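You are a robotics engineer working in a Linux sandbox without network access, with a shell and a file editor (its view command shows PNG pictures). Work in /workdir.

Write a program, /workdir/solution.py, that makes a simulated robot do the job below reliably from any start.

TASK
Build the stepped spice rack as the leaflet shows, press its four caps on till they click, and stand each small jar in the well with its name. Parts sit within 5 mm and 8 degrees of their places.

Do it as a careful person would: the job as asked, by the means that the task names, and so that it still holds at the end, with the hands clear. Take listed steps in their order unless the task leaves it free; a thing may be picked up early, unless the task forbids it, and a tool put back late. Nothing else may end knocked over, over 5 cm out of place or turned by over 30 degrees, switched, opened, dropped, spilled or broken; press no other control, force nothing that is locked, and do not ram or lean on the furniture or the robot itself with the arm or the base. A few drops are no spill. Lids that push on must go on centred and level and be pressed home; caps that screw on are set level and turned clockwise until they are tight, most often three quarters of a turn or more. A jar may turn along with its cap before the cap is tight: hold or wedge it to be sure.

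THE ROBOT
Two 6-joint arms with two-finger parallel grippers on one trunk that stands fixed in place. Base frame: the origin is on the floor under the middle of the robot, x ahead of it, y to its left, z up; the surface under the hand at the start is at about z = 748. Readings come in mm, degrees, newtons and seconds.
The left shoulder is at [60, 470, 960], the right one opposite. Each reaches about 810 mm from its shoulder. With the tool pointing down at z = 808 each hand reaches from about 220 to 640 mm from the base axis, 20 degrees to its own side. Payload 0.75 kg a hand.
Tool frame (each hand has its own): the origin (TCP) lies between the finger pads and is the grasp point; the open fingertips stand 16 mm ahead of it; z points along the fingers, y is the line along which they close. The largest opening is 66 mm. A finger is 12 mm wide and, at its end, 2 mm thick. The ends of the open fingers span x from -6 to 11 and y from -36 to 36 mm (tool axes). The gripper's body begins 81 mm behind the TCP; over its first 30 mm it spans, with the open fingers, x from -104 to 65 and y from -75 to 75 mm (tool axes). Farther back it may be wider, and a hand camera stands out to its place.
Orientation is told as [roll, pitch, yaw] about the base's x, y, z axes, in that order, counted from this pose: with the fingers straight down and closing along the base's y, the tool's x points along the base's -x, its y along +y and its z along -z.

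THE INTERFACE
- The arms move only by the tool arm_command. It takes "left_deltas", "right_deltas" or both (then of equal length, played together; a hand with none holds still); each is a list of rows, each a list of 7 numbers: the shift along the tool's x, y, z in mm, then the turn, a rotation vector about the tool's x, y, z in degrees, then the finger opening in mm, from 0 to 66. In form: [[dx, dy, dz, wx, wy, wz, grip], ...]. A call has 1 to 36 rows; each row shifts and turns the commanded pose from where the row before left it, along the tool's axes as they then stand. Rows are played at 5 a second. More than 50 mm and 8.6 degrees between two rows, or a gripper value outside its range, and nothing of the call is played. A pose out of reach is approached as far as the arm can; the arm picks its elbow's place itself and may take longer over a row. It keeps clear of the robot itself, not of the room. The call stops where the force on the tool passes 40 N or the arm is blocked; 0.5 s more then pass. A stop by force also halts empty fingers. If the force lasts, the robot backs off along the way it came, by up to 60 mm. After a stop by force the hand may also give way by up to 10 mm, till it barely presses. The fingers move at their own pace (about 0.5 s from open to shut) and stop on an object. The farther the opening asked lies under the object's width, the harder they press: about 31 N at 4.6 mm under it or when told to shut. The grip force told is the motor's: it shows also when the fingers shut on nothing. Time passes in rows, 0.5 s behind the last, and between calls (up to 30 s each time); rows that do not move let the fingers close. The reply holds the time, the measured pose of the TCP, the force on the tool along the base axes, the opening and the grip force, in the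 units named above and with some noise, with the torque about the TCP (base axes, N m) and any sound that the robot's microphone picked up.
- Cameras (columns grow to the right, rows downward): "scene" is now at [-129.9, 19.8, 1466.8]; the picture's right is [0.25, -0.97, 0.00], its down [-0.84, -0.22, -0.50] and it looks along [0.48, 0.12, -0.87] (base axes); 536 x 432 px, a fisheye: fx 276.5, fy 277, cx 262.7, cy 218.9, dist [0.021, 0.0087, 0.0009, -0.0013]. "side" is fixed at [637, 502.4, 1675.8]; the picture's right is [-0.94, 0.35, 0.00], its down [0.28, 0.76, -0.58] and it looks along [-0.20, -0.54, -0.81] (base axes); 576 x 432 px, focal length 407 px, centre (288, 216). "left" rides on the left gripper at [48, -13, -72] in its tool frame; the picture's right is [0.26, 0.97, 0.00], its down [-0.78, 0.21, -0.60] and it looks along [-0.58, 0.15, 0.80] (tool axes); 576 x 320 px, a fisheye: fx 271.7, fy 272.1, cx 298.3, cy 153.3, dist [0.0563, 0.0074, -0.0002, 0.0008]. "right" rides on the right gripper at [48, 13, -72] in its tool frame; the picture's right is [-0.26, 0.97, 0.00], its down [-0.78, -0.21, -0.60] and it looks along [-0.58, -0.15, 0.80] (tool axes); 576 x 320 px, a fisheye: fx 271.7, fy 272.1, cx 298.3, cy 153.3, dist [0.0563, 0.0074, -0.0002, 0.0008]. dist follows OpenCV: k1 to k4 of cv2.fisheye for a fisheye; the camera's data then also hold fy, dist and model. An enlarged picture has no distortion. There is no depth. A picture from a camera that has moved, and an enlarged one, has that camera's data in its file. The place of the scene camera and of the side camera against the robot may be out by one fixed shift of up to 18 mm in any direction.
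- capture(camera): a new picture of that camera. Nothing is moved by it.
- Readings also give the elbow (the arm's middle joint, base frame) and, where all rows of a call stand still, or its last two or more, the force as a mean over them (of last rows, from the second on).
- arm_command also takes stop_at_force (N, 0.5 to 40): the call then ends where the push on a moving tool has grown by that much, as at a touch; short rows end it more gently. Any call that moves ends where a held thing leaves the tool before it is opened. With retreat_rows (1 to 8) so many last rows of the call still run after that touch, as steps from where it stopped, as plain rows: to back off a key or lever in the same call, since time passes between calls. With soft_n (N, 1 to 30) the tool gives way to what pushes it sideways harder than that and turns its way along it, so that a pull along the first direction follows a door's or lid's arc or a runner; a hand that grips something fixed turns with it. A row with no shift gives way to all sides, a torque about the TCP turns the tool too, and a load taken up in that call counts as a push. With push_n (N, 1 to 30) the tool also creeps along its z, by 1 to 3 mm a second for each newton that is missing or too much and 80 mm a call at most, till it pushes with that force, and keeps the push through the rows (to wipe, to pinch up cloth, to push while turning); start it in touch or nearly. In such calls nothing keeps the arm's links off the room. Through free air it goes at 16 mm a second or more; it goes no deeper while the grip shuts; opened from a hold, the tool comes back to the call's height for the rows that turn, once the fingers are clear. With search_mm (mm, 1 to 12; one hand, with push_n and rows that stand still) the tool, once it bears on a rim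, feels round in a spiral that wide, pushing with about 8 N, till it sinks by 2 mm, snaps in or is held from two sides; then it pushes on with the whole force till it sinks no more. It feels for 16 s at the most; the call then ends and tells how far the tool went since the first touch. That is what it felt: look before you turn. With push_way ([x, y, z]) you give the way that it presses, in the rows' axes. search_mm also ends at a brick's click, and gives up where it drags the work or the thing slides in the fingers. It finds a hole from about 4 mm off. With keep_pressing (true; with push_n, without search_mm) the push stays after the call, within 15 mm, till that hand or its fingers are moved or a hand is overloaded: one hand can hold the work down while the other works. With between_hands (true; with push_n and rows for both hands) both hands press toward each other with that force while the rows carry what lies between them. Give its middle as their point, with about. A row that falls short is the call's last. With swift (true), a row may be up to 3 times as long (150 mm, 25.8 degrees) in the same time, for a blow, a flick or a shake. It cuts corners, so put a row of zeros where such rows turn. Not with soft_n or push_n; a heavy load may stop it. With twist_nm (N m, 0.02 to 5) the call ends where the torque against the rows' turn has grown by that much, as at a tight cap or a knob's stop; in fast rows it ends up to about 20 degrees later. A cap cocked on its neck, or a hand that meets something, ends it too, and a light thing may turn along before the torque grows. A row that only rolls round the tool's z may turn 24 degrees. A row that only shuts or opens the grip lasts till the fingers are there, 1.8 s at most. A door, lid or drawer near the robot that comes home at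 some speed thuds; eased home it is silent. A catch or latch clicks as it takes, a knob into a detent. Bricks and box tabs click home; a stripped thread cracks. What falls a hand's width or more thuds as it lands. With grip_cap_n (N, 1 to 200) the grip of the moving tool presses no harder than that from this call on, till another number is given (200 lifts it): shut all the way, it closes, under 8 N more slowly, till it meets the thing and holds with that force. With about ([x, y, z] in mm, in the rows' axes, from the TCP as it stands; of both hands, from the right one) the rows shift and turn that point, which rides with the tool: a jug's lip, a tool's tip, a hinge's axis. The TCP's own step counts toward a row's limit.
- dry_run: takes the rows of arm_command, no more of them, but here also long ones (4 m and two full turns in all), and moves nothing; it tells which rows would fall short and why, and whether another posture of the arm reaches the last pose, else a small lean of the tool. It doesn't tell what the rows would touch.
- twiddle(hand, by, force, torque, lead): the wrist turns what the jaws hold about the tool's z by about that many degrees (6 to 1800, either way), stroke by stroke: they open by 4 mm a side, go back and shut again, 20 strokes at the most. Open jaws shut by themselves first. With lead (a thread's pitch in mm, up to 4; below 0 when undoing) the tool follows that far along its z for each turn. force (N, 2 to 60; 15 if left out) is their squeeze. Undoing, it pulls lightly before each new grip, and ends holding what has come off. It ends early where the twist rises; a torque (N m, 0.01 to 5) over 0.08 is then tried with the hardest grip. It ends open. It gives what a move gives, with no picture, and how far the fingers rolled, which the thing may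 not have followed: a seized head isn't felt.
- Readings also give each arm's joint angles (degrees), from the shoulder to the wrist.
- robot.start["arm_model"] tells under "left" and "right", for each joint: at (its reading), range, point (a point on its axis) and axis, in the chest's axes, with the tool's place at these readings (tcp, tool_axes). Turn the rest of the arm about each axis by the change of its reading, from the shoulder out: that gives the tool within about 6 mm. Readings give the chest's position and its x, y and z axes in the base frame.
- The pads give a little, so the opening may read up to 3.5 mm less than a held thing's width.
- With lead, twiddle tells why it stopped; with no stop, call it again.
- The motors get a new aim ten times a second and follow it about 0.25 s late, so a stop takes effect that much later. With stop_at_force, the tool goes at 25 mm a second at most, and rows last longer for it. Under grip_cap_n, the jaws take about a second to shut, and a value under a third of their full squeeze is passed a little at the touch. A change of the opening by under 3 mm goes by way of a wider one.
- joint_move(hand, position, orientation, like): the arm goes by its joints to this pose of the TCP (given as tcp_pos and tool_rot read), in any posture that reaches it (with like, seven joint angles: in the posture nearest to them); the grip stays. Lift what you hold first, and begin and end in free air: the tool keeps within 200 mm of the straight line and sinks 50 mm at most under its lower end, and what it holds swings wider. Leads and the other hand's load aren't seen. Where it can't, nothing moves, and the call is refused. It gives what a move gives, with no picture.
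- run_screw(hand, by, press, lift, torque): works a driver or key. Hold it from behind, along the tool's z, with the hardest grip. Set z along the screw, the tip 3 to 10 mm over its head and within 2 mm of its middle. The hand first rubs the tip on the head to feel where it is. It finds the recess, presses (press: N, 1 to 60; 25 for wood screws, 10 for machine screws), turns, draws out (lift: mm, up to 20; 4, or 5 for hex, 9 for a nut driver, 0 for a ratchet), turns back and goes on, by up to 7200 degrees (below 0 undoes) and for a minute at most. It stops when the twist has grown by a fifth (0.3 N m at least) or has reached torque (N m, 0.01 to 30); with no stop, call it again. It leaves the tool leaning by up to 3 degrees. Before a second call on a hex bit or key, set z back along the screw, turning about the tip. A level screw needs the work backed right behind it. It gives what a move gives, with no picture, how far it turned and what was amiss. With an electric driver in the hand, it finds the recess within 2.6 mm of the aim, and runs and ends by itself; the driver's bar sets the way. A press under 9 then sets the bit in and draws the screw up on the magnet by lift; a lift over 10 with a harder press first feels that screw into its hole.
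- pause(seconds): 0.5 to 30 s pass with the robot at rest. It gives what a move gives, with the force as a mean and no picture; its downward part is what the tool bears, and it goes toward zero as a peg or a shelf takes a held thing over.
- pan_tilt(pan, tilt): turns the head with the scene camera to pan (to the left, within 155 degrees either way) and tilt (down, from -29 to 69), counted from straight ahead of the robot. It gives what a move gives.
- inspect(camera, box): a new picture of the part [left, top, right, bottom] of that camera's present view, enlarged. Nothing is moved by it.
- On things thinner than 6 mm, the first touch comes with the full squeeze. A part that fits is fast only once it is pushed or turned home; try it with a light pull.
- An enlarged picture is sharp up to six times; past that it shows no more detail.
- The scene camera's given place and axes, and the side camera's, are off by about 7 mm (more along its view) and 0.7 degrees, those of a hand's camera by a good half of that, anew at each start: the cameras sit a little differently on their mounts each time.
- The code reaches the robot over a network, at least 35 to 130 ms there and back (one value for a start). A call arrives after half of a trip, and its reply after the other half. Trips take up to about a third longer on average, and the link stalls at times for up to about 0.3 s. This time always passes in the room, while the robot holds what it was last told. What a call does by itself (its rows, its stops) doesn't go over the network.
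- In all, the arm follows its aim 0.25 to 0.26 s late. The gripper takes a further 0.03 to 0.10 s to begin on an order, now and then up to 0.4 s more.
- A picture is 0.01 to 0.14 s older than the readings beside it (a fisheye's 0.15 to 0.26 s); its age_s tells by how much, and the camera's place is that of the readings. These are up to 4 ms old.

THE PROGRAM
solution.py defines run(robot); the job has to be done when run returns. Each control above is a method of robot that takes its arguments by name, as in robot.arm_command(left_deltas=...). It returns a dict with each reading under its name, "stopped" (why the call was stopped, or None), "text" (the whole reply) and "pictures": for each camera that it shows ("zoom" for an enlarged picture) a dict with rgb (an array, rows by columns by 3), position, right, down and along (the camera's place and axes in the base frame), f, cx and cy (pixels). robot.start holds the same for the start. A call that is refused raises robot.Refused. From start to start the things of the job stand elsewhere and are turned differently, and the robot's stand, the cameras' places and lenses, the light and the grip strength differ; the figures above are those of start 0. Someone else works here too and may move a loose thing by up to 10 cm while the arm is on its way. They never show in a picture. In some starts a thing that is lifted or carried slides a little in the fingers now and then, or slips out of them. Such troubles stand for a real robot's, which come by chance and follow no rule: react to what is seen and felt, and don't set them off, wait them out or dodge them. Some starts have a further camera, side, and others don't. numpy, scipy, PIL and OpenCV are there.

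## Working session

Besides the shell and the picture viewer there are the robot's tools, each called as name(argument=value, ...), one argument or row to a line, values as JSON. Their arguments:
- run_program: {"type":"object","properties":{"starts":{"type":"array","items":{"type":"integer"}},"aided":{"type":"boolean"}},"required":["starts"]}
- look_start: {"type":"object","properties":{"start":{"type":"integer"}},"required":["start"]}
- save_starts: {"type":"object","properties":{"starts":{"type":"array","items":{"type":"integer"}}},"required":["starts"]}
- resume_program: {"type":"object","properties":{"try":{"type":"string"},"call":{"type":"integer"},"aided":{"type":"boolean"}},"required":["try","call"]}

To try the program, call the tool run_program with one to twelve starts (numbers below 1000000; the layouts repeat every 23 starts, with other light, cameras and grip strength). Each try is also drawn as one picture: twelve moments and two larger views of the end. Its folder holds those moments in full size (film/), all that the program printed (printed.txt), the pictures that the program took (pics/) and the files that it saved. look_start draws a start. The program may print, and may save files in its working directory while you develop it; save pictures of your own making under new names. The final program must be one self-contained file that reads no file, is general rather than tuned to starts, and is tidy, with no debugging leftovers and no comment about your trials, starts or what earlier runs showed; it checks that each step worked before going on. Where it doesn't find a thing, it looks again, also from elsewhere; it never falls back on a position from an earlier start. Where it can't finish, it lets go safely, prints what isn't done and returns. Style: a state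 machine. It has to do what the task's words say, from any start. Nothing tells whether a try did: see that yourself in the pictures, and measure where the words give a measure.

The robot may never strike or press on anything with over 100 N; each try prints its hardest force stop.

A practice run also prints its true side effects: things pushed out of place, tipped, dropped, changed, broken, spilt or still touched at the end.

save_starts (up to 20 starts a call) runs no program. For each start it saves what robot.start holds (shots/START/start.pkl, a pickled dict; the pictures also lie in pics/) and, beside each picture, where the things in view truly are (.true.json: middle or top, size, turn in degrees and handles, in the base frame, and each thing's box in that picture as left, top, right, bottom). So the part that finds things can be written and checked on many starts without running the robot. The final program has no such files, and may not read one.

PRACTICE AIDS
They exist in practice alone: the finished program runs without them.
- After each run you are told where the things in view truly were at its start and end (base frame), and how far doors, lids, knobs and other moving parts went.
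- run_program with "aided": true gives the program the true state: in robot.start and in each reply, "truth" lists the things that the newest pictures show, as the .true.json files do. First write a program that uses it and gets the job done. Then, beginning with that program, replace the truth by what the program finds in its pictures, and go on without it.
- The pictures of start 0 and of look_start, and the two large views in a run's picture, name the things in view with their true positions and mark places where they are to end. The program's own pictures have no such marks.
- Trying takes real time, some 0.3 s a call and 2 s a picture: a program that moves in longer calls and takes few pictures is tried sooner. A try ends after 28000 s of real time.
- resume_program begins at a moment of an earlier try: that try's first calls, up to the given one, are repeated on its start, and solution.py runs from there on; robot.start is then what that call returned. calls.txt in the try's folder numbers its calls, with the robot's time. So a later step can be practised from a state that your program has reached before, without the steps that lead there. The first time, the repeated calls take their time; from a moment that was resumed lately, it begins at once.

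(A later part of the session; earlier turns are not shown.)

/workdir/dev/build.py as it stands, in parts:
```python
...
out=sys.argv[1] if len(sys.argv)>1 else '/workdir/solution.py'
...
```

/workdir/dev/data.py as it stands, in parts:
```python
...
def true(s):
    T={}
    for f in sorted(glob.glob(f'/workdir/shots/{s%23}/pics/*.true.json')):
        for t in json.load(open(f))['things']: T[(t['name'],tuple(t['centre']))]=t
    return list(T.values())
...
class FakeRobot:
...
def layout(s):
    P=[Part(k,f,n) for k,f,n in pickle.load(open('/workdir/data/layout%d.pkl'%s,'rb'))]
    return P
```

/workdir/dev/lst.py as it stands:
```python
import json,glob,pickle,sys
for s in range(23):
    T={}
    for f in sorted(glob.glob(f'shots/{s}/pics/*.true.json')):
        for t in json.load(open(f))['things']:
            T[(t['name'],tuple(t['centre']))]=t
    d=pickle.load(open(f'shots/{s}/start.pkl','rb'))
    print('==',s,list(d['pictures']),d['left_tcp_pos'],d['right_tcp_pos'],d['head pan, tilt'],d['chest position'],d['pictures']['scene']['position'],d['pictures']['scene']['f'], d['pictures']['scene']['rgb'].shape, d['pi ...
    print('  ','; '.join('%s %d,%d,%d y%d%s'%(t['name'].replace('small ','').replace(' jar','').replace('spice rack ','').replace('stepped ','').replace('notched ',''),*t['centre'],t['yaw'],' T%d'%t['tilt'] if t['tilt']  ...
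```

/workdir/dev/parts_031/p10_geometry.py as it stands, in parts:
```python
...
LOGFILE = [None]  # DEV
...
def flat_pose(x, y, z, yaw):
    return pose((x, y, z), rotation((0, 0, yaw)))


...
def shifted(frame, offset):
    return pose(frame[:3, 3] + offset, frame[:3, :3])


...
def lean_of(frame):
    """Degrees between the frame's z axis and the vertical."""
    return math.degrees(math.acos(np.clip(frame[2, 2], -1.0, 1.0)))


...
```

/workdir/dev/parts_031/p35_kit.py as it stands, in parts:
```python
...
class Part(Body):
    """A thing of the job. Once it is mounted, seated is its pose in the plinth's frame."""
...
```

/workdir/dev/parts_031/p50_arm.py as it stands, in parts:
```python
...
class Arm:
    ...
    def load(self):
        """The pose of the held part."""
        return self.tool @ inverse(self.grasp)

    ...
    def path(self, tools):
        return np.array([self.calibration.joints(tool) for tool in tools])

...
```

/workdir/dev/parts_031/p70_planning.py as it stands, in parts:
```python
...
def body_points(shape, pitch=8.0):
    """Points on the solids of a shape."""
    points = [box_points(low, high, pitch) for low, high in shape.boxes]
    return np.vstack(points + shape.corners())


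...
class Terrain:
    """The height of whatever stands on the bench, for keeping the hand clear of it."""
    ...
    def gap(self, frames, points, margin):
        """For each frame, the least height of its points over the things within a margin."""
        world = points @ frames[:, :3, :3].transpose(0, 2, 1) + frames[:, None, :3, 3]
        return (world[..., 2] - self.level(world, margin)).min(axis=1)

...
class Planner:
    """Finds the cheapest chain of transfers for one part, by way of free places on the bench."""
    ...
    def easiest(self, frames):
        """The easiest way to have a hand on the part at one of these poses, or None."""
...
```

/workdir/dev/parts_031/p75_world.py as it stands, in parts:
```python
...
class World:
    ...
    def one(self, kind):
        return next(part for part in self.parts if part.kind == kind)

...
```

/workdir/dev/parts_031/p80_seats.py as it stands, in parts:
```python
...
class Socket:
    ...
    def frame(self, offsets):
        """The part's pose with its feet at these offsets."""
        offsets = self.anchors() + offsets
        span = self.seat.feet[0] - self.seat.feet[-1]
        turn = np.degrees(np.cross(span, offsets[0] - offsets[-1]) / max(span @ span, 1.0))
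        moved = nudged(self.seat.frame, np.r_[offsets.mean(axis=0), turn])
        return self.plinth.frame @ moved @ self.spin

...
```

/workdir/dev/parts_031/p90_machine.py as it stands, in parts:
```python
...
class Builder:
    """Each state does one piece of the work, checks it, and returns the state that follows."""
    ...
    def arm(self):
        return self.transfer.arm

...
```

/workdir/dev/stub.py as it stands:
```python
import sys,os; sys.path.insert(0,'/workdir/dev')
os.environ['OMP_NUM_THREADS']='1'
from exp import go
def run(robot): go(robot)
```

run_program(
  starts=[100,101],
)

```text
start 100: the program ran to its end; ended at 1090 s after 593 calls; force stops 0; side effects: none; picture: runs/031_start100/film.png
truly, at the start (base frame, mm): spice rack plinth middle [550.0, 40.0, 770.0], turned -90.0 degrees; stepped side middle [385.0, 130.0, 822.0], turned -180.0 degrees; stepped side middle [385.0, -50.0, 822.0], turned -180.0 degrees; small salt jar middle [470.0, -444.0, 783.0], turned 94.0 degrees; small paprika jar middle [559.0, -171.0, 795.0], turned 16.0 degrees; small dill jar middle [622.0, -419.0, 783.0], turned 37.0 degrees; small turmeric jar middle [459.0, -187.0, 795.0], turned -95.0 degrees; small pepper jar middle [354.0, -422.0, 783.0], turned -66.0 degrees; light jar shelf middle [490.0, 310.0, 767.0], turned 0.0 degrees; small cinnamon jar middle [592.0, -321.0, 795.0], turned -131.0 degrees; small poppy jar middle [699.0, -375.0, 783.0], turned -65.0 degrees; small curry jar middle [476.0, -376.0, 795.0], turned 79.0 degrees; small sumac jar middle [697.0, -283.0, 783.0], turned -139.0 degrees; small rose jar middle [548.0, -435.0, 783.0], turned 146.0 degrees; dark jar shelf middle [474.0, 415.0, 767.0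], turned -170.0 degrees; notched rail middle [490.0, 243.0, 770.0], turned 0.0 degrees
truly, at the end (base frame, mm): spice rack plinth middle [508.0, 40.0, 770.0], turned -90.0 degrees; stepped side middle [508.0, 185.0, 830.0], turned -90.0 degrees; stepped side middle [509.0, -105.0, 830.0], turned -90.0 degrees; small salt jar middle [467.0, 144.0, 840.0], turned -167.0 degrees; small paprika jar middle [467.0, 91.0, 840.0], turned 6.0 degrees; small dill jar middle [468.0, 40.0, 840.0], turned 57.0 degrees; small turmeric jar middle [467.0, -12.0, 840.0], turned -35.0 degrees; small pepper jar middle [468.0, -60.0, 840.0], turned 173.0 degrees; light jar shelf middle [467.0, 41.0, 805.0], turned -90.0 degrees; small cinnamon jar middle [531.0, 143.0, 888.0], turned -50.0 degrees; small poppy jar middle [531.0, 92.0, 888.0], turned -126.0 degrees; small curry jar middle [531.0, 41.0, 888.0], turned 98.0 degrees; small sumac jar middle [531.0, -10.0, 888.0], turned -99.0 degrees; small rose jar middle [530.0, -62.0, 888.0], turned 165.0 degrees; dark jar shelf middle [530.0, 41.0, 853.0], turned -90.0 degrees; notched rail middle [572.0, 40.0, 883.0], turned -90.0 degrees
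The rack is built and filled.

start 101: the program ran to its end; ended at 1046 s after 551 calls; force stops 0; side effects: none; picture: runs/031_start101/film.png
truly, at the start (base frame, mm): spice rack plinth middle [551.0, -6.0, 770.0], turned -89.0 degrees; stepped side middle [384.0, 80.0, 822.0], turned -179.0 degrees; stepped side middle [388.0, -100.0, 822.0], turned -179.0 degrees; small salt jar middle [530.0, -462.0, 783.0], turned 70.0 degrees; small paprika jar middle [627.0, -299.0, 795.0], turned -98.0 degrees; small dill jar middle [686.0, -453.0, 783.0], turned 180.0 degrees; small turmeric jar middle [327.0, -60.0, 795.0], turned 119.0 degrees; small pepper jar middle [615.0, -499.0, 768.0], turned -179.0 degrees; light jar shelf middle [485.0, 262.0, 767.0], turned 1.0 degrees; small cinnamon jar middle [626.0, -225.0, 795.0], turned -107.0 degrees; small poppy jar middle [512.0, -292.0, 795.0], turned -78.0 degrees; small curry jar middle [449.0, -544.0, 783.0], turned 0.0 degrees; small sumac jar middle [511.0, -378.0, 795.0], turned -169.0 degrees; small rose jar middle [691.0, -344.0, 783.0], turned -67.0 degrees; dark jar shelf middle [484.0, 352.0, 767.0], turned 1.0 degrees; notched rail middle [487.0, 195.0, 770.0], turned 1.0 degrees
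truly, at the end (base frame, mm): spice rack plinth middle [513.0, -7.0, 770.0], turned -89.0 degrees; stepped side middle [511.0, 138.0, 830.0], turned -89.0 degrees; stepped side middle [516.0, -152.0, 830.0], turned -89.0 degrees; small salt jar middle [469.0, 94.0, 840.0], turned 91.0 degrees; small paprika jar middle [472.0, 43.0, 840.0], turned -50.0 degrees; small dill jar middle [471.0, -8.0, 840.0], turned -135.0 degrees; small turmeric jar middle [473.0, -57.0, 840.0], turned -177.0 degrees; small pepper jar middle [475.0, -109.0, 840.0], turned -100.0 degrees; light jar shelf middle [471.0, -8.0, 805.0], turned -89.0 degrees; small cinnamon jar middle [535.0, 97.0, 888.0], turned -86.0 degrees; small poppy jar middle [534.0, 45.0, 888.0], turned -82.0 degrees; small curry jar middle [535.0, -5.0, 888.0], turned 30.0 degrees; small sumac jar middle [536.0, -56.0, 888.0], turned 167.0 degrees; small rose jar middle [538.0, -107.0, 888.0], turned -66.0 degrees; dark jar shelf middle [535.0, -6.0, 853.0], turned -89.0 degrees; notched rail middle [576.0, -6.0, 883.0], turned -89.0 degrees
Backing off: stopped in row 10 (right hand): the held thing left the tool; the commanded pose is now the measured one
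Backing off: stopped in row 1 (right hand): the held thing left the tool; the commanded pose is now the measured one
The rack is built and filled.
```

```bash
cd /workdir; ls runs/031_start101; head -5 runs/031_start101/calls.txt; tail -5 runs/031_start101/calls.txt; ls runs/031_start101/pics | tail -4; ls runs/031_start101/film; df -h /workdir | tail -1
```

```text
calls.txt
film
film.png
pics
printed.txt
solution.py
1 3.2 s joint_move
2 5.9 s joint_move
3 7.2 s pan_tilt
4 7.3 s capture
5 7.4 s inspect
547 1037.0 s arm_command
548 1038.5 s arm_command
549 1039.1 s capture
550 1046.4 s arm_command
551 1046.5 s inspect
595_right.json
595_right.png
597_zoom.json
597_zoom.png
00_0s.png
01_49s.png
02_80s.png
03_125s.png
04_189s.png
05_249s.png
06_315s.png
07_395s.png
08_491s.png
09_690s.png
10_849s.png
11_1046s.png
/dev/vda        252G  5.8G   76G   8% /
```

View /workdir/runs/031_start101/film.png

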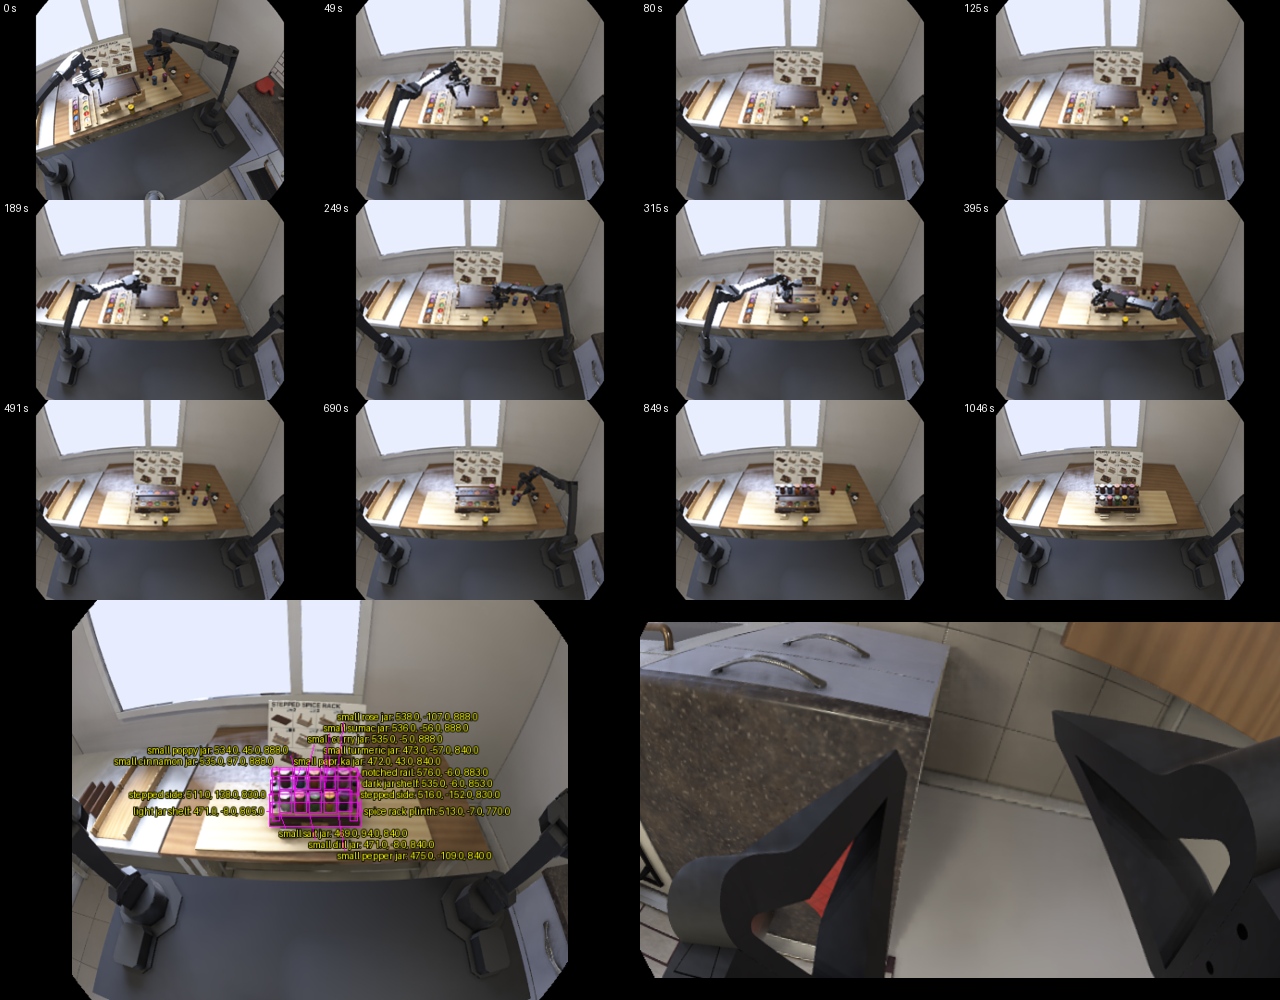

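```bash
cd /workdir; cat dev/mont.py; python dev/mont.py v/end.png 2 1 $(for s in 100 101; do ls runs/031_start$s/pics/*zoom.png | sort -V | tail -1; done); cat dev/t35.py; python dev/lst.py | head -40
```

```text
import sys,cv2,numpy as np
def mont(files,cols,out,scale=1.0,label=True):
    ims=[cv2.imread(f) if isinstance(f,str) else f for f in files]
    ims=[cv2.resize(i,None,fx=scale,fy=scale,interpolation=cv2.INTER_CUBIC if scale>1 else cv2.INTER_AREA) for i in ims]
    h=max(i.shape[0] for i in ims);w=max(i.shape[1] for i in ims)
    rows=(len(ims)+cols-1)//cols
    M=np.zeros((rows*h,cols*w,3),np.uint8)
    for k,i in enumerate(ims):
        if label and isinstance(files[k],str):
            t=files[k].split('/'); t=t[-1][:-4]+(' '+t[-3][-10:] if len(t)>2 else '')
            cv2.putText(i,t,(2,12),0,0.45,(0,0,0),3);cv2.putText(i,t,(2,12),0,0.45,(0,255,255),1)
        M[k//cols*h:k//cols*h+i.shape[0],k%cols*w:k%cols*w+i.shape[1]]=i
    cv2.imwrite(out,M)
if __name__=='__main__':
    mont(sys.argv[4:],int(sys.argv[2]),sys.argv[1],float(sys.argv[3]))
from data import *
import sys
LOGFILE[0]=open('/dev/null','w')
B=Builder(FakeRobot()); W=B.world
W.parts=layout(int(sys.argv[1])); p=W.one('plinth'); bd=W.one('board'); print(p.position,yaw_of(p.frame),bd.position,yaw_of(bd.frame),W.one('leaflet').position)
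board=Terrain([bd])
for pull,dy,turn in eval(sys.argv[2]):
    f=shifted(p.frame@flat_pose(0,0,0,turn),(-pull,dy,0))
    built=[bd,W.one('leaflet'),W.stand,Part('plinth',f)]; out=[]
    for seat in B.seats:
        part=Part(seat.kind,f@seat.frame)
        if seat.kind!='side':
            t=Planner(W.arms,part,built).easiest([part.frame]); out.append('%4.1f'%t.cost if t else '  - ')
        built.append(part)
    print(pull,dy,turn,'hit' if board.gap(f[None],body_points(p.shape),4.0)[0]<-5 else '   ',' '.join(out))
== 0 ['scene', 'right', 'left', 'side'] [288.0, 9.8, 1040.0] [434.3, -366.5, 1028.9] [14.5, 60.1] [0.2, -0.0, 960.0] [-129.9   19.8 1466.8] 276.5 (432, 536, 3) 271.7 (320, 576, 3)
   dark shelf 537,336,767 y-11; light shelf 490,210,767 y0; rail 490,143,770 y0; cinnamon 598,-538,768 y-180 T90; curry 472,-296,795 y-166; dill 337,-137,795 y-169; paprika 345,-324,795 y-6; pepper 681,-483,783 y-95; poppy 505,-534,783 y42; rose 515,-393,795 y163; salt 710,-348,783 y-72; sumac 326,-439,795 y131; turmeric 550,-280,795 y-81; plinth 550,-60,770 y-90; side 385,-150,822 y180; side 385,30,822 y180
== 1 ['scene', 'right', 'left', 'side'] [385.3, 160.1, 974.4] [314.4, -160.5, 1034.4] [-14.9, 40.0] [-0.0, 0.0, 959.9] [-105.5  -27.  1499.4] 276.5 (432, 536, 3) 271.7 (320, 576, 3)
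   dark shelf 491,481,767 y-11; light shelf 453,348,767 y0; rail 453,281,770 y0; cinnamon 522,-140,795 y112; curry 598,-308,795 y105; dill 455,-203,795 y3; paprika 620,-225,795 y-132; pepper 371,-305,795 y55; poppy 516,-216,795 y-99; rose 370,-395,783 y-14; salt 506,-382,783 y-123; sumac 596,-381,783 y-46; turmeric 287,65,795 y-44; plinth 514,78,770 y-90; side 349,167,822 y-180; side 350,-13,822 y-180
== 2 ['scene', 'right', 'left', 'side'] [324.9, 138.6, 1016.8] [372.0, -239.8, 1060.1] [-4.6, 51.5] [-0.1, 0.0, 960.1] [-115.4   -7.4 1479.5] 276.5 (432, 536, 3) 271.7 (320, 576, 3)
   dark shelf 527,481,765 y6 T13; light shelf 490,310,767 y0; rail 490,243,770 y0; cinnamon 701,-255,783 y-94; curry 425,-302,795 y-86; dill 352,-386,795 y-44; paprika 550,-367,795 y48; pepper 621,-253,795 y-135; poppy 715,-337,783 y120; rose 509,-450,783 y159; salt 425,-61,795 y-4; sumac 638,-180,795 y139; turmeric 328,-57,795 y80; plinth 550,40,770 y-90; side 385,-50,822 y-180; side 385,130,822 y-180
== 3 ['scene', 'right', 'left', 'side'] [348.1, 51.2, 972.9] [337.7, -357.6, 997.3] [-8.1, 27.7] [0.2, -0.2, 960.0] [ -93.7  -16.1 1523.1] 276.5 (432, 536, 3) 271.7 (320, 576, 3)
   dark shelf 485,418,766 y26 T6; light shelf 498,245,767 y-1; rail 497,178,770 y-1; cinnamon 619,-247,795 y-109; curry 346,-324,795 y81; dill 589,-512,768 y-1 T90; paprika 427,-528,783 y-16; pepper 730,-466,768 y46 T90; poppy 622,-326,795 y-134; rose 311,-471,783 y-139; salt 333,-156,795 y-9; sumac 428,-313,795 y-172; turmeric 410,-245,795 y50; plinth 553,-26,770 y-91; side 386,-113,822 y179; side 390,67,822 y179
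== 4 ['scene', 'right', 'left', 'side'] [322.9, 144.1, 1055.9] [335.0, -109.0, 1021.7] [17.6, 33.8] [0.0, 0.0, 960.0] [-101.7   33.4 1511.1] 276.5 (432, 536, 3) 271.7 (320, 576, 3)
   dark shelf 477,532,765 y173 T12; light shelf 440,360,767 y0; rail 440,293,770 y0; cinnamon 526,-272,795 y155; curry 498,-122,795 y-130; dill 446,-400,768 y1 T90; paprika 365,-188,795 y-171; pepper 372,-48,795 y-90; poppy 289,-78,795 y-144; rose 361,-394,768 y-1 T90; salt 354,-260,795 y-175; sumac 298,-231,795 y4; turmeric 657,-243,783 y-159; plinth 500,90,770 y-90; side 335,0,822 y-180; side 335,180,822 y-180
== 5 ['scene', 'right', 'left', 'side'] [321.3, 145.7, 1026.0] [270.4, -100.0, 1074.9] [-15.0, 42.7] [-0.1, -0.1, 959.9] [-108.1  -26.4 1494.6] 276.5 (432, 536, 3) 271.7 (320, 576, 3)
   dark shelf 526,396,767 y6; light shelf 490,310,767 y0; rail 490,243,770 y0; cinnamon 577,-169,795 y129; curry 577,-435,783 y160; dill 413,-342,795 y-163; paprika 410,-218,795 y178; pepper 386,-438,783 y-122; poppy 611,-246,795 y126; rose 724,-404,768 y77 T90; salt 623,-313,795 y-23; sumac 483,-323,795 y-64; turmeric 508,-415,783 y-135; plinth 550,40,770 y-90; side 385,-50,822 y-180; side 385,130,822 y-180
== 6 ['scene', 'right', 'left', 'side'] [332.2, 120.1, 1027.3] [365.0, -201.6, 1009.1] [17.0, 68.8] [0.1, 0.0, 960.1] [-144.4   19.1 1455.8] 276.5 (432, 536, 3) 271.7 (320, 576, 3)
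   dark shelf 441,497,767 y-3; light shelf 440,360,767 y0; rail 440,293,770 y0; cinnamon 535,-403,768 y-4 T90; curry 437,-384,783 y68; dill 526,-109,795 y169; paprika 348,-388,768 y180 T90; pepper 277,47,795 y-84; poppy 678,-215,768 y-91 T90; rose 646,-281,783 y-78; salt 278,-91,795 y69; sumac 531,-198,795 y129; turmeric 433,-209,795 y-115; plinth 500,90,770 y-90; side 335,0,822 y-180; side 335,180,822 y-180
== 7 ['scene', 'right', 'left', 'side'] [351.4, 26.9, 1007.0] [371.9, -343.5, 1027.5] [1.9, 55.8] [0.0, -0.1, 960.1] [-121.1    2.8 1473. ] 276.5 (432, 536, 3) 271.7 (320, 576, 3)
   dark shelf 475,385,766 y-150 T6; light shelf 490,210,767 y0; rail 490,143,770 y0; cinnamon 709,-354,783 y104; curry 690,-419,783 y-128; dill 610,-555,768 y-180 T90; paprika 499,-546,783 y-103; pepper 551,-426,795 y-97; poppy 579,-295,795 y120; rose 447,-554,768 y-177 T90; salt 422,-279,795 y177; sumac 362,-416,795 y109; turmeric 326,-170,795 y-91; plinth 550,-60,770 y-90; side 385,-150,822 y-180; side 385,30,822 y-180
== 8 ['scene', 'right', 'left', 'side'] [338.6, 99.7, 996.2] [356.2, -217.6, 1069.3] [-10.4, 32.5] [-0.0, 0.0, 960.1] [ -97.4  -20.  1513.7] 276.5 (432, 536, 3) 271.7 (320, 576, 3)
   dark shelf 474,415,767 y-170; light shelf 490,310,767 y0; rail 490,243,770 y0; cinnamon 592,-321,795 y-131; curry 476,-376,795 y79; dill 622,-419,783 y37; paprika 559,-171,795 y16; pepper 354,-422,783 y-66; poppy 699,-375,783 y-65; rose 548,-435,783 y146; salt 470,-444,783 y93; sumac 697,-283,783 y-139; turmeric 459,-187,795 y-95; plinth 550,40,770 y-90; side 385,-50,822 y-180; side 385,130,822 y-180
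== 9 ['scene', 'right', 'left', 'side'] [346.8, 63.6, 1021.9] [359.5, -211.9, 998.4] [-10.7, 49.3] [0.0, -0.0, 959.9] [-114.   -17.6 1483.1] 276.5 (432, 536, 3) 271.7 (320, 576, 3)
   dark shelf 484,352,767 y1; light shelf 485,262,767 y1; rail 487,195,770 y1; cinnamon 626,-225,795 y-107; curry 449,-544,783 y0; dill 686,-453,783 y180; paprika 627,-299,795 y-98; pepper 615,-499,768 y-179 T90; poppy 512,-292,795 y-78; rose 691,-344,783 y-67; salt 530,-462,783 y70; sumac 511,-378,795 y-169; turmeric 327,-60,795 y119; plinth 551,-6,770 y-89; side 384,80,822 y-179; side 388,-100,822 y-179
== 10 ['scene', 'right', 'left', 'side'] [351.8, 0.8, 972.6] [339.3, -323.9, 1075.8] [-10.1, 55.6] [-0.1, 0.1, 960.0] [-122.   -15.1 1473.3] 276.5 (432, 536, 3) 271.7 (320, 576, 3)
   dark shelf 548,365,767 y22; light shelf 484,209,767 y0; rail 484,142,770 y0; cinnamon 471,-430,795 y-145; curry 403,-295,795 y105; dill 320,-478,795 y-116; paprika 498,-265,795 y106; pepper 322,-67,795 y-101; poppy 673,-337,783 y-93; rose 545,-561,768 y176 T90; salt 368,-388,795 y-179; sumac 550,-435,795 y-155; turmeric 502,-350,795 y-167; plinth 543,-62,770 y-90; side 377,-151,822 y180; side 378,29,822 y180
== 11 ['scene', 'right', 'left', 'side'] [267.2, 110.8, 1080.5] [358.5, -213.5, 1032.6] [17.4, 53.5] [0.0, -0.0, 959.9] [-121.8   26.6 1476.6] 276.5 (432, 536, 3) 271.7 (320, 576, 3)
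   dark shelf 447,536,763 y-177 T13; light shelf 450,377,767 y-170; rail 486,293,770 y0; cinnamon 408,-172,795 y173; curry 511,-289,795 y163; dill 345,-146,795 y-155; paprika 377,-389,783 y-8; pepper 620,-150,795 y50; poppy 494,-388,783 y4; rose 595,-306,795 y-8; salt 362,-247,795 y109; sumac 675,-315,783 y45; turmeric 696,-167,783 y-135; plinth 544,90,770 y-90; side 379,1,822 y180; side 380,180,822 y180
== 12 ['scene', 'right', 'left', 'side'] [335.8, 107.1, 1029.1] [382.6, -165.1, 975.2] [20.5, 39.4] [0.0, 0.0, 960.1] [-108.    37.  1500.6] 276.5 (432, 536, 3) 271.7 (320, 576, 3)
   dark shelf 540,450,767 y0; light shelf 540,360,767 y0; rail 540,293,770 y0; cinnamon 695,-370,783 y81; curry 686,-306,795 y-78; dill 399,-224,795 y131; paprika 421,-378,783 y14; pepper 474,-195,795 y28; poppy 602,-271,795 y-18; rose 387,-310,795 y-29; salt 360,-379,783 y97; sumac 581,-372,783 y119; turmeric 486,-303,795 y-82; plinth 618,96,770 y96; side 435,0,822 y-180; side 435,180,822 y-180
== 13 ['scene', 'right', 'left', 'side'] [351.3, 19.2, 972.4] [415.8, -380.4, 1094.9] [-13.4, 34.6] [0.0, 0.1, 960.0] [-100.2  -25.4 1509.6] 276.5 (432, 536, 3) 271.7 (320, 576, 3)
   dark shelf 440,350,767 y0; light shelf 440,260,767 y0; rail 440,193,770 y0; cinnamon 520,-388,795 y57; curry 421,-414,795 y-173; dill 515,-503,768 y1 T90; paprika 507,-320,795 y149; pepper 354,-258,795 y-10; poppy 585,-502,768 y-2 T90; rose 665,-266,783 y-86; salt 504,-212,795 y-145; sumac 667,-342,783 y-36; turmeric 398,-333,795 y129; plinth 500,-10,770 y-90; side 335,-100,822 y-180; side 335,80,822 y-180
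== 14 ['scene', 'right', 'left', 'side'] [284.4, 49.9, 1059.5] [305.8, -176.0, 1085.9] [-10.6, 35.4] [-0.0, 0.0, 960.1] [ -99.7  -20.1 1508. ] 276.5 (432, 536, 3) 271.7 (320, 576, 3)
   dark shelf 606,518,767 y155; light shelf 529,364,767 y0; rail 530,297,770 y0; cinnamon 635,-123,795 y117; curry 511,-272,795 y-52; dill 499,-382,783 y-5; paprika 402,-320,795 y-135; pepper 541,-192,795 y100; poppy 584,-269,795 y139; rose 761,-189,783 y91; salt 727,-295,783 y106; sumac 586,-392,783 y128; turmeric 544,-112,795 y131; plinth 591,95,770 y-90; side 425,184,822 y-180; side 427,4,822 y-180
== 15 ['scene', 'right', 'left', 'side'] [333.8, 114.0, 1042.8] [331.3, -120.1, 1007.5] [17.8, 51.0] [0.1, 0.2, 960.1] [-118.9   28.2 1480.5] 276.5 (432, 536, 3) 271.7 (320, 576, 3)
   dark shelf 511,452,767 y177; light shelf 440,360,767 y0; rail 440,293,770 y0; cinnamon 542,-200,795 y37; curry 395,-296,795 y32; dill 353,-126,795 y2; paprika 566,-362,783 y136; pepper 494,-297,795 y101; poppy 490,-125,795 y-105; rose 333,-373,783 y-179; salt 641,-318,783 y11; sumac 570,-278,795 y-81; turmeric 672,-178,768 y92 T90; plinth 490,99,770 y85; side 335,0,822 y180; side 335,180,822 y180
== 16 ['scene', 'right', 'left', 'side'] [283.7, 49.3, 1039.6] [359.0, -212.6, 1050.4] [15.2, 68.8] [0.0, -0.1, 959.9] [-143.9   17.1 1455.8] 276.5 (432, 536, 3) 271.7 (320, 576, 3)
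   dark shelf 540,400,767 y0; light shelf 540,310,767 y0; rail 540,243,770 y0; cinnamon 745,-235,783 y-35; curry 509,-373,795 y96; dill 516,-312,795 y-76; paprika 606,-427,783 y134; pepper 584,-314,795 y-84; poppy 372,-438,783 y-121; rose 536,-435,783 y-151; salt 476,-185,795 y118; sumac 701,-386,795 y-20; turmeric 644,-228,795 y1; plinth 600,40,770 y-90; side 435,-50,822 y-180; side 435,130,822 y-180
== 17 ['scene', 'right', 'left', 'side'] [346.6, 63.5, 973.8] [357.0, -216.6, 1053.2] [-13.0, 67.7] [0.0, 0.0, 960.0] [-141.5  -15.1 1456.9] 276.5 (432, 536, 3) 271.7 (320, 576, 3)
   dark shelf 453,425,767 y-160; light shelf 449,269,767 y-1; rail 448,202,770 y-1; cinnamon 650,-477,768 y44 T90; curry 287,-250,795 y-105; dill 416,-488,783 y138; paprika 599,-231,795 y178; pepper 305,-497,783 y-37; poppy 408,-210,795 y-82; rose 536,-324,795 y164; salt 319,-333,795 y86; sumac 606,-334,795 y-114; turmeric 513,-483,783 y78; plinth 505,-2,770 y-91; side 338,-89,822 y179; side 341,91,822 y179
== 18 ['scene', 'right', 'left', 'side'] [335.8, 108.6, 974.4] [354.0, -221.0, 1068.1] [19.2, 40.9] [0.1, -0.0, 960.0] [-108.6   34.3 1497.9] 276.5 (432, 536, 3) 271.7 (320, 576, 3)
   dark shelf 438,526,766 y143 T6; light shelf 440,360,767 y0; rail 440,293,770 y0; cinnamon 518,-114,795 y-39; curry 291,36,795 y19; dill 501,-212,795 y164; paprika 429,-388,783 y-170; pepper 368,-321,795 y-9; poppy 655,-264,783 y-163; rose 288,-179,795 y-121; salt 552,-277,795 y-138; sumac 359,-262,795 y103; turmeric 285,-56,795 y-132; plinth 500,90,770 y-90; side 335,0,822 y-180; side 335,180,822 y-180
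== 19 ['scene', 'right', 'left', 'side'] [335.8, 106.9, 1005.2] [309.8, -169.0, 1081.2] [-12.7, 34.2] [-0.2, -0.0, 960.0] [ -99.5  -24.2 1510.4] 276.5 (432, 536, 3) 271.7 (320, 576, 3)
   dark shelf 581,502,767 y-171; light shelf 553,348,767 y-2; rail 552,281,770 y-2; cinnamon 393,-206,795 y-12; curry 533,-224,795 y128; dill 557,-148,795 y115; paprika 595,-422,783 y116; pepper 451,-286,795 y-142; poppy 671,-381,783 y146; rose 372,-137,795 y-9; salt 462,-410,768 y-2 T90; sumac 687,-235,795 y2; turmeric 533,-417,783 y178; plinth 606,76,770 y-92; side 438,-9,822 y178; side 443,171,822 y178
```

View /workdir/v/end.png

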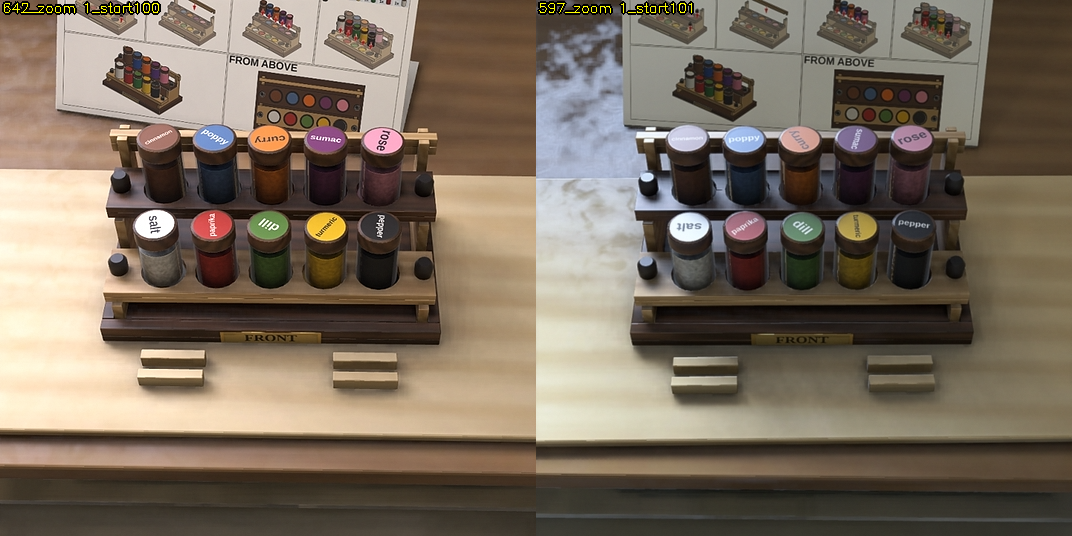

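```bash
cd /workdir/dev; (python t35.py 12 "[(0,0,0),(41,0,0),(46,0,0),(30,-30,0),(35,-25,-6),(40,0,-15),(40,0,15),(30,-30,-20),(30,-30,20),(30,30,-20),(30,30,20),(25,-35,-25),(25,-35,25)]") & (python mock.py 12 | tail; grep -a site /tmp/mock12.txt); wait
```

```text
[618.  96. 760.] -174.00000000000003 [540.  90. 760.] 0.0 [775.52 108.23 748.56]
0 0 0       -   1.9   -   1.8  2.6  0.4  0.1  0.2  0.4  0.5  1.2  1.2  3.0   -    -    -    - 
41 0 0      5.5  0.3   -   0.5  0.9  0.4  0.1  0.0  0.2  0.3  0.5  0.8  1.6  7.7   -    -    - 
46 0 0      4.6  0.3   -   0.4  0.8  0.4  0.1  0.0  0.1  0.2  0.5  0.8  1.4  5.2   -    -    - 
30 -30 0     14.2  0.7   -   1.2  0.8  0.4  0.1  0.1  0.2  0.4  0.8  0.8  1.8   -    -    -    - 
35 -25 -6       -   0.8  4.8  1.9  0.8  0.4  0.1  0.1  0.2  0.4  0.8  0.7  3.0   -    -    -   9.4
40 0 -15       -   0.9  2.6  4.1  0.8  0.4  0.1  0.1  0.2  0.4  0.5  0.8  5.4   -    -    -   5.2
40 0 15 hit  1.2  0.3   -   0.4  1.4  0.4  0.1  0.0  0.1  0.3  0.8  1.2  0.4  1.5   -    -    - 
30 -30 -20       -   8.8  1.7   -   0.6  0.5  0.3  0.2  0.4  0.6  0.8  0.4   -    -    -    -   2.4
30 -30 20 hit  2.3  0.5   -   0.4  1.3  0.4  0.1  0.0  0.2  0.4  1.0  1.4  0.5  2.4   -    -    - 
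30 30 -20       -   1.6  3.1  6.3  1.0  0.4  0.1  0.1  0.2  0.3  0.4  0.8   -    -    -    -   4.2
30 30 20 hit  0.7  0.2   -   0.4  3.5  0.4  0.1  0.0  0.0  0.2  0.5  2.3  0.1  0.8  4.7   -    - 
25 -35 -25       -   7.2  1.2   -   0.6  0.6  0.5  0.3  0.8  1.1  0.8  0.4   -    -    -    -   1.7
25 -35 25 hit  2.0  0.5   -   0.4  2.5  0.4  0.1  0.0  0.2  0.5  1.6  1.9  0.4  1.8   -    -    - 
Not done: left cap of the light shelf, right cap of the light shelf, left cap of the dark shelf, right cap of the dark shelf, rail, rose jar, sumac jar, curry jar, poppy jar, cinnamon jar, pepper jar, turmeric jar, dill jar, paprika jar, salt jar
72
left: cap [ 450. -131.  760.] 0 pick 0.0 put None [('pepper', 50)]
left: cap [ 357. -112.  748.] 0 pick 0.4 put None []
left: cap [473. 100. 760.] 0 pick 0.1 put None [('plinth', 21)]
left: cap [ 595. -130.  760.] 0 pick 0.8 put None [('plinth', 57)]
site 0 0 253
site 25 0 226
site 41 0 187
site 30 10 184
site 30 -10 187
site 15 -18 199
```

```bash
cd /workdir/dev; (python t35.py 12 "[(60,0,-6),(73,0,-6),(73,30,-6),(73,60,-6),(73,100,-6),(73,150,-6),(73,200,-6)]" > /tmp/a.txt) & (python t35.py 12 "[(73,-50,-6),(73,-96,-6),(40,150,10),(40,200,10),(40,200,20),(60,150,0)]" > /tmp/b.txt); wait; cat /tmp/a.txt /tmp/b.txt; python t35.py 15 "[(0,0,0),(25,0,0),(41,0,0)]"
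```

```text
[618.  96. 760.] -174.00000000000003 [540.  90. 760.] 0.0 [775.52 108.23 748.56]
60 0 -6      5.2  0.2  3.3  0.4  0.7  0.4  0.1  0.0  0.0  0.2  0.4  0.6  1.5  7.8   -    -   5.9
73 0 -6 hit  2.8  0.1  2.9  0.4  0.6  0.4  0.1  0.0  0.0  0.2  0.4  0.4  1.1  4.7   -    -   4.4
73 30 -6 hit  1.4  0.0  4.0  0.4  0.8  0.4  0.1  0.0  0.0  0.1  0.2  0.4  0.9  2.0   -    -   7.0
73 60 -6 hit  0.8  0.0  5.8  0.4  0.8  0.4  0.1  0.0  0.0  0.0  0.2  0.3  0.0  2.1  3.3   -    - 
73 100 -6 hit  0.4  0.0 10.4  0.4  0.6  0.4  0.1  0.0  0.0  0.0  0.0  0.2  0.0  0.5  2.0  5.4   - 
73 150 -6 hit  0.1  0.0  4.6  0.4  0.4  0.4  0.1  0.0  0.0  0.0  0.0  0.0  0.0  0.4  1.0  2.0  5.5
73 200 -6 hit  0.0  0.0  3.3  0.4  0.4  0.4  0.1  0.0  0.0  0.0  0.0  0.0  0.0  0.4  0.4  0.6  2.2
[618.  96. 760.] -174.00000000000003 [540.  90. 760.] 0.0 [775.52 108.23 748.56]
73 -50 -6 hit  8.0  0.5  2.0  0.6  0.4  0.4  0.1  0.0  0.2  0.4  0.4  0.2  1.6  9.9   -    -   3.1
73 -96 -6 hit 17.5  1.4  1.5  1.5  0.4  0.4  0.1  0.2  0.3  0.5  0.3  0.2  2.0   -    -    -   2.0
40 150 10      0.3  0.0   -   0.4  0.8  0.4  0.1  0.0  0.0  0.0  0.1  0.2  0.0  0.5  2.0  4.8   - 
40 200 10      0.1  0.0   -   0.4  0.6  0.4  0.1  0.0  0.0  0.0  0.0  0.2  0.0  0.4  1.5  2.9   - 
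40 200 20      0.1  0.0   -   0.4  0.8  0.4  0.1  0.0  0.0  0.0  0.0  0.2  0.0  0.4  0.6  2.4 10.3
60 150 0      0.2  0.0 11.4  0.4  0.6  0.4  0.1  0.0  0.0  0.0  0.0  0.1  0.0  0.4  2.0  3.0   - 
[490.  99. 760.] 175.0 [440.  90. 760.] 0.0 [663.8   74.38 746.1 ]
0 0 0      0.4  0.0  0.8  0.4  0.4  0.4  0.1  0.0  0.0  0.0  0.1  0.2  0.0  0.9  2.1  7.8  1.6
25 0 0      0.1  0.0  0.6  0.4  0.4  0.4  0.1  0.0  0.0  0.0  0.0  0.2  0.0  0.4  1.5  4.3  1.2
41 0 0 hit  0.1  0.0  0.6  0.4  0.4  0.4  0.1  0.0  0.0  0.0  0.0  0.2  0.0  0.4  0.6  2.2  1.0
```

look_start(
  start=12,
)

```text
time_s: 0.0
left_tcp_pos: [335.8, 107.1, 1029.1]
left_tool_rot: [0.7, 0.5, -0.1]
left_wrist_force: [-0.1, -0.1, -0.3]
left_wrist_torque: [-0.02, -0.04, 0.02]
left_width: 66.0
left_finger_force: 0.1
left_joint angles: [52.7, 20.1, 0.0, 68.4, 0.0, 92.4, 52.5]
left_elbow: [157.0, 341.8, 1222.0]
right_tcp_pos: [382.6, -165.1, 975.2]
right_tool_rot: [-0.6, 0.7, 0.3]
right_wrist_force: [0.5, 0.3, 0.6]
right_wrist_torque: [0.0, 0.02, -0.04]
right_width: 66.0
right_finger_force: 0.0
right_joint angles: [43.4, 18.4, 0.0, 81.3, 0.0, 81.2, 43.0]
right_elbow: [169.1, -368.0, 1225.9]
chest position: [0.0, 0.0, 960.1]
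chest axes: [[1.0, 0.0004, 0.0], [-0.0004, 1.0, 0.0], [0.0, 0.0, 1.0]]
head pan, tilt: [20.5, 39.4]
pictures: runs/032_start12/pics/000_scene.png, runs/032_start12/pics/000_right.png, runs/032_start12/pics/000_left.png, runs/032_start12/pics/000_side.png
```

```bash
cd /workdir; ls runs/032_start12/pics shots/12/pics; python - <<'E'
import json
d=json.load(open('shots/12/pics/000_side.true.json')) if __import__('os').path.exists('shots/12/pics/000_side.true.json') else None
print(type(d), (list(d.keys()) if isinstance(d,dict) else len(d)))
t=d['things'] if isinstance(d,dict) else d
for x in t:
    if 'plinth' in str(x) or 'salt' in str(x): print(x)
if isinstance(d,dict):
    for k in d:
        if k!='things': print(k,str(d[k])[:1500])
E
python dev/mont.py v/l12.png 1 2 runs/032_start12/pics/000_side.png
```

```text
runs/032_start12/pics:
000_left.json
000_left.png
000_right.json
000_right.png
000_scene.json
000_scene.png
000_side.json
000_side.png

shots/12/pics:
000_left.json
000_left.png
000_left.true.json
000_right.json
000_right.png
000_right.true.json
000_scene.json
000_scene.png
000_scene.true.json
000_side.json
000_side.png
000_side.true.json
<class 'dict'> ['time_s', 'things']
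{'name': 'spice rack plinth', 'centre': [618.0, 96.0, 770.0], 'size': [324.0, 176.0, 20.0], 'yaw': 96.0, 'tilt': 0, 'foot_top_z': [760.0, 780.0], 'box': [273, 147, 370, 244]}
{'name': 'small salt jar', 'centre': [360.0, -379.0, 783.0], 'size': [40.0, 40.0, 70.0], 'yaw': 97.0, 'tilt': 0, 'foot_top_z': [748.0, 818.0], 'box': [315, 356, 338, 395]}
time_s 0.0
```

View /workdir/v/l12.png

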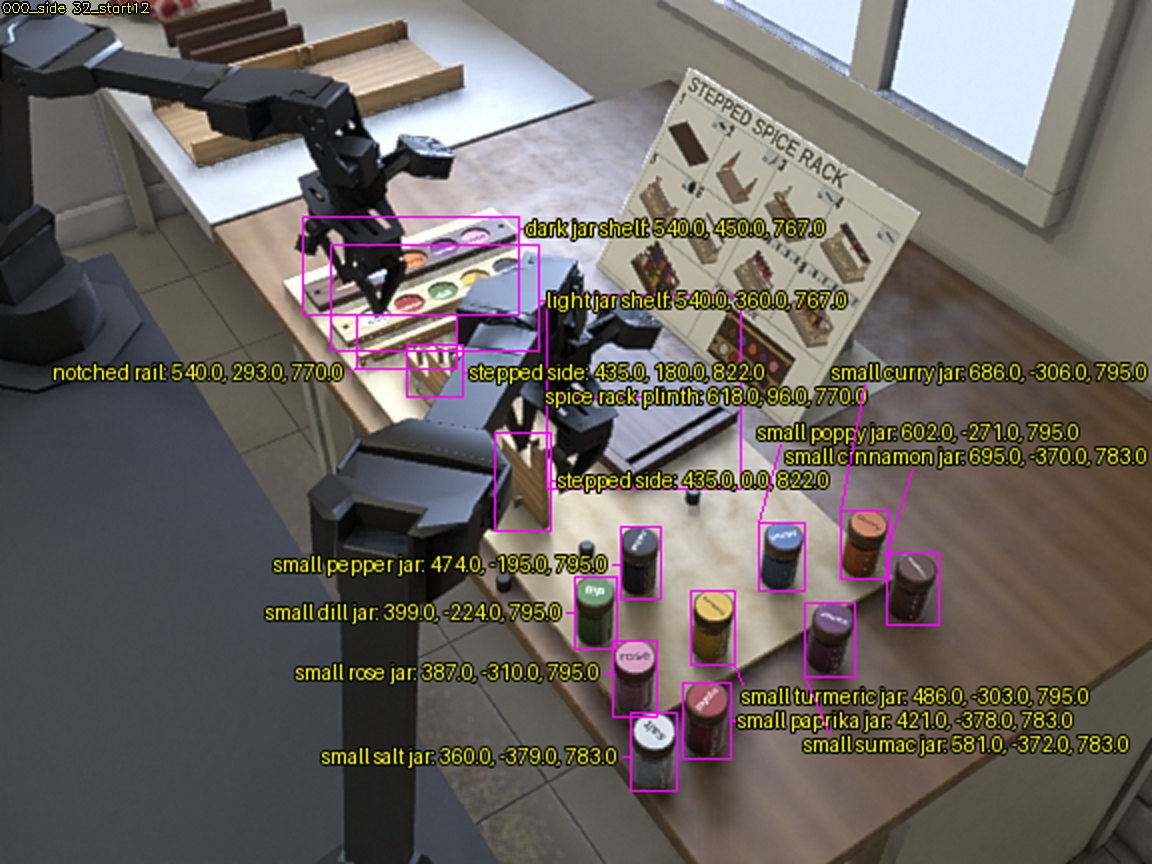

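```bash
cd /workdir/dev; cat > t52.py <<'E'
from data import *
import sys
LOGFILE[0]=open('/dev/null','w')
B=Builder(FakeRobot()); W=B.world
W.parts=layout(int(sys.argv[1])); p=W.one('plinth'); bd=W.one('board')
board=Terrain([bd])
for pull,dy,turn in eval(sys.argv[2]):
    f=shifted(p.frame@flat_pose(0,0,0,turn),(-pull,dy,0))
    built=[bd,W.one('leaflet'),W.stand,Part('plinth',f)]; out=[]
    for i,seat in enumerate(B.seats):
        part=Part(seat.kind,f@seat.frame)
        if seat.kind!='side' and not 9<=i<14:
            t=Planner(W.arms,part,built).easiest([part.frame]); out.append('%4.1f%s%02d'%(t.cost,t.arm.hand[0],180-lean_of(t.end@t.grasp.tool)) if t else '   -   ')
        if i<14: built.append(part)
    print('%3d %3d %3d'%(pull,dy,turn),'hit' if board.gap(f[None],body_points(p.shape),4.0)[0]<-5 else '   ',' '.join(out),flush=True)
E
(python t52.py 12 "[(44,0,-6),(44,0,-12),(44,0,-20),(44,0,5),(30,30,-6),(30,-30,-6)]" > /tmp/a.txt) & (python t52.py 12 "[(68,0,-6),(68,30,-6),(68,-30,-6),(68,-60,-6),(60,0,-10)]" > /tmp/b.txt); wait; cat /tmp/a.txt /tmp/b.txt; python t52.py 15 "[(0,0,0),(25,0,0)]"
```

```text
 44   0  -6     11.6l30  0.4l19  4.6r59  0.8l10  0.8r30  0.4l00  0.1l00  2.1l50    -       -       -    11.6r59
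 44   0 -12        -     0.6l30  2.9r50  2.8l50  0.8r30  0.4l00  0.1l00  3.6l59    -       -       -     4.4r59
 44   0 -20 hit    -     1.5l30  1.8r40  6.3l19  0.6r19  0.4l10  0.1l00    -       -       -       -     2.5r59
 44   0   5      3.0l40  0.3l19    -     0.4l10  0.9r30  0.4l00  0.1l00  1.2l40  3.7l50    -       -       -   
 30  30  -6     13.3l30  0.3l19 10.5r59  0.9l10  1.5r40  0.4l00  0.1l00  2.7l50    -       -       -       -   
 30 -30  -6        -     1.4l30  5.4r59  3.2l59  0.8r30  0.4l00  0.1l10  3.2l59    -       -       -    10.8r59
 68   0  -6      3.9l30  0.2l10  2.9r59  0.4l10  0.6r19  0.4l00  0.1l00  1.2l10  5.5l50    -       -     4.8r59
 68  30  -6      1.8l30  0.1l10  3.9r59  0.4l10  0.8r30  0.4l00  0.1l00  1.0l10  1.5l10    -       -     8.5r59
 68 -30  -6      6.4l30  0.3l19  2.4r40  0.5l10  0.6r19  0.4l00  0.1l00  1.6l50  8.6l59    -       -     3.6r59
 68 -60  -6     11.8l30  0.5l30  2.0r40  1.1l30  0.4r10  0.4l00  0.1l00  1.8l50    -       -       -     3.1r59
 60   0 -10      8.9l30  0.3l19  2.7r50  0.6l10  0.6r19  0.4l00  0.1l00  2.2l50    -       -       -     3.9r59
  0   0   0      0.4l20  0.0l00  0.8r30  0.4l00  0.4r10  0.4l00  0.1l00  0.0l00  0.4l00  1.3l10  7.8r64  1.6r50
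 25   0   0      0.1l10  0.0l00  0.6r20  0.4l00  0.4r00  0.4l00  0.1l00  0.0l00  0.0l00  1.0l10  4.3l30  1.2r40
```

```bash
cd /workdir/runs; for d in 02[3-9]_* 030_*; do [ -f $d/log.txt ] || continue; n=$(grep -ac '^STEP\|^ASIDE' $d/log.txt); s=$(grep -a '^STEP\|^ASIDE\|left the tool' $d/log.txt | grep -av BUMPED | grep -a -B1 'left the tool' | grep -a '^STEP\|^ASIDE' | sed 's/ cost.*//;s/STEP //' | tr '\n' ';'); echo "$d steps $n slips: $s"; done
```

```text
023_start18 steps 11 slips: 
023_start4 steps 6 slips: 
023_start6 steps 2 slips: 
024_start0 steps 11 slips: 
024_start18 steps 12 slips: 
024_start22 steps 27 slips: 
024_start4 steps 9 slips: 
024_start6 steps 4 slips: 
025_start13 steps 25 slips: 
025_start46 steps 23 slips: 
025_start48 steps 15 slips: 
025_start51 steps 24 slips: 
025_start52 steps 25 slips: 
025_start61 steps 25 slips: 
025_start62 steps 3 slips: 
025_start65 steps 11 slips: 
026_start30 steps 20 slips: 
026_start37 steps 31 slips: 
026_start38 steps 24 slips: 
026_start46 steps 23 slips: 
026_start48 steps 24 slips: 
026_start51 steps 11 slips: 
026_start62 steps 5 slips: 
026_start65 steps 13 slips: 
027_start51 steps 1 slips: 
028_start51 steps 5 slips: 
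029_start13 steps 24 slips: 
029_start62 steps 33 slips: rail;pepper jar;
029_start65 steps 38 slips: 
029_start70 steps 29 slips: dill jar;
029_start76 steps 23 slips: 
029_start78 steps 28 slips: 
029_start79 steps 23 slips: dark shelf;
029_start83 steps 14 slips: 
029_start84 steps 7 slips: 
029_start90 steps 0 slips: 
030_start65 steps 5 slips: 
```

```bash
cd /workdir; cp solution.py v/solution_031.py; cp dev/stub.py solution.py; cat dev/lg.sh; cat dev/stats.py | head -40
```

```text
#!/bin/bash
# short log: lg.sh run_start [from-pattern]
sed -n "/${2:-^front}/,\$p" /workdir/runs/$1/log.txt | grep -vE '^   look|^      rival|^     near|^\[(fetch|carry|release|choose|press)|  width' | cut -c1-200
import sys,re,glob,collections
for run in sorted(glob.glob('/workdir/runs/%s_start*'%sys.argv[1])):
    L=open(run+'/log.txt').read().split('\n'); out=[]; cur=None
    for l in L:
        m=re.match(r'(STEP|ASIDE) (.*?) (cost ([\d.]+)|\[)(.*)',l)
        if m:
            n=m.group(2); n='cap' if 'cap' in n else n.replace(' jar','').replace(' shelf','').replace(' side','S')
            g=re.search(r'grasp \[(.*?)\]',l); y=''
            if n in('light','dark','rail') and g: y='(%d)'%float(g.group(1).split()[1])
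            cur=[('~' if m.group(1)=='ASIDE' else '')+n+y,'']; out.append(cur)
        elif cur and l.startswith('[insert'): cur[1]+='i'
        elif cur and l.startswith('[recover'): cur[1]+='R'
        elif cur and l.startswith('[search'): cur[1]+='S'
        elif cur and l.startswith('PRESS'): cur[1]+='p'
        elif cur and 'pop' in l and 'TEXT' in l: cur[1]+='!'
    print(run.split('/')[-1],' '.join('%s:%s'%tuple(o) for o in out))
```

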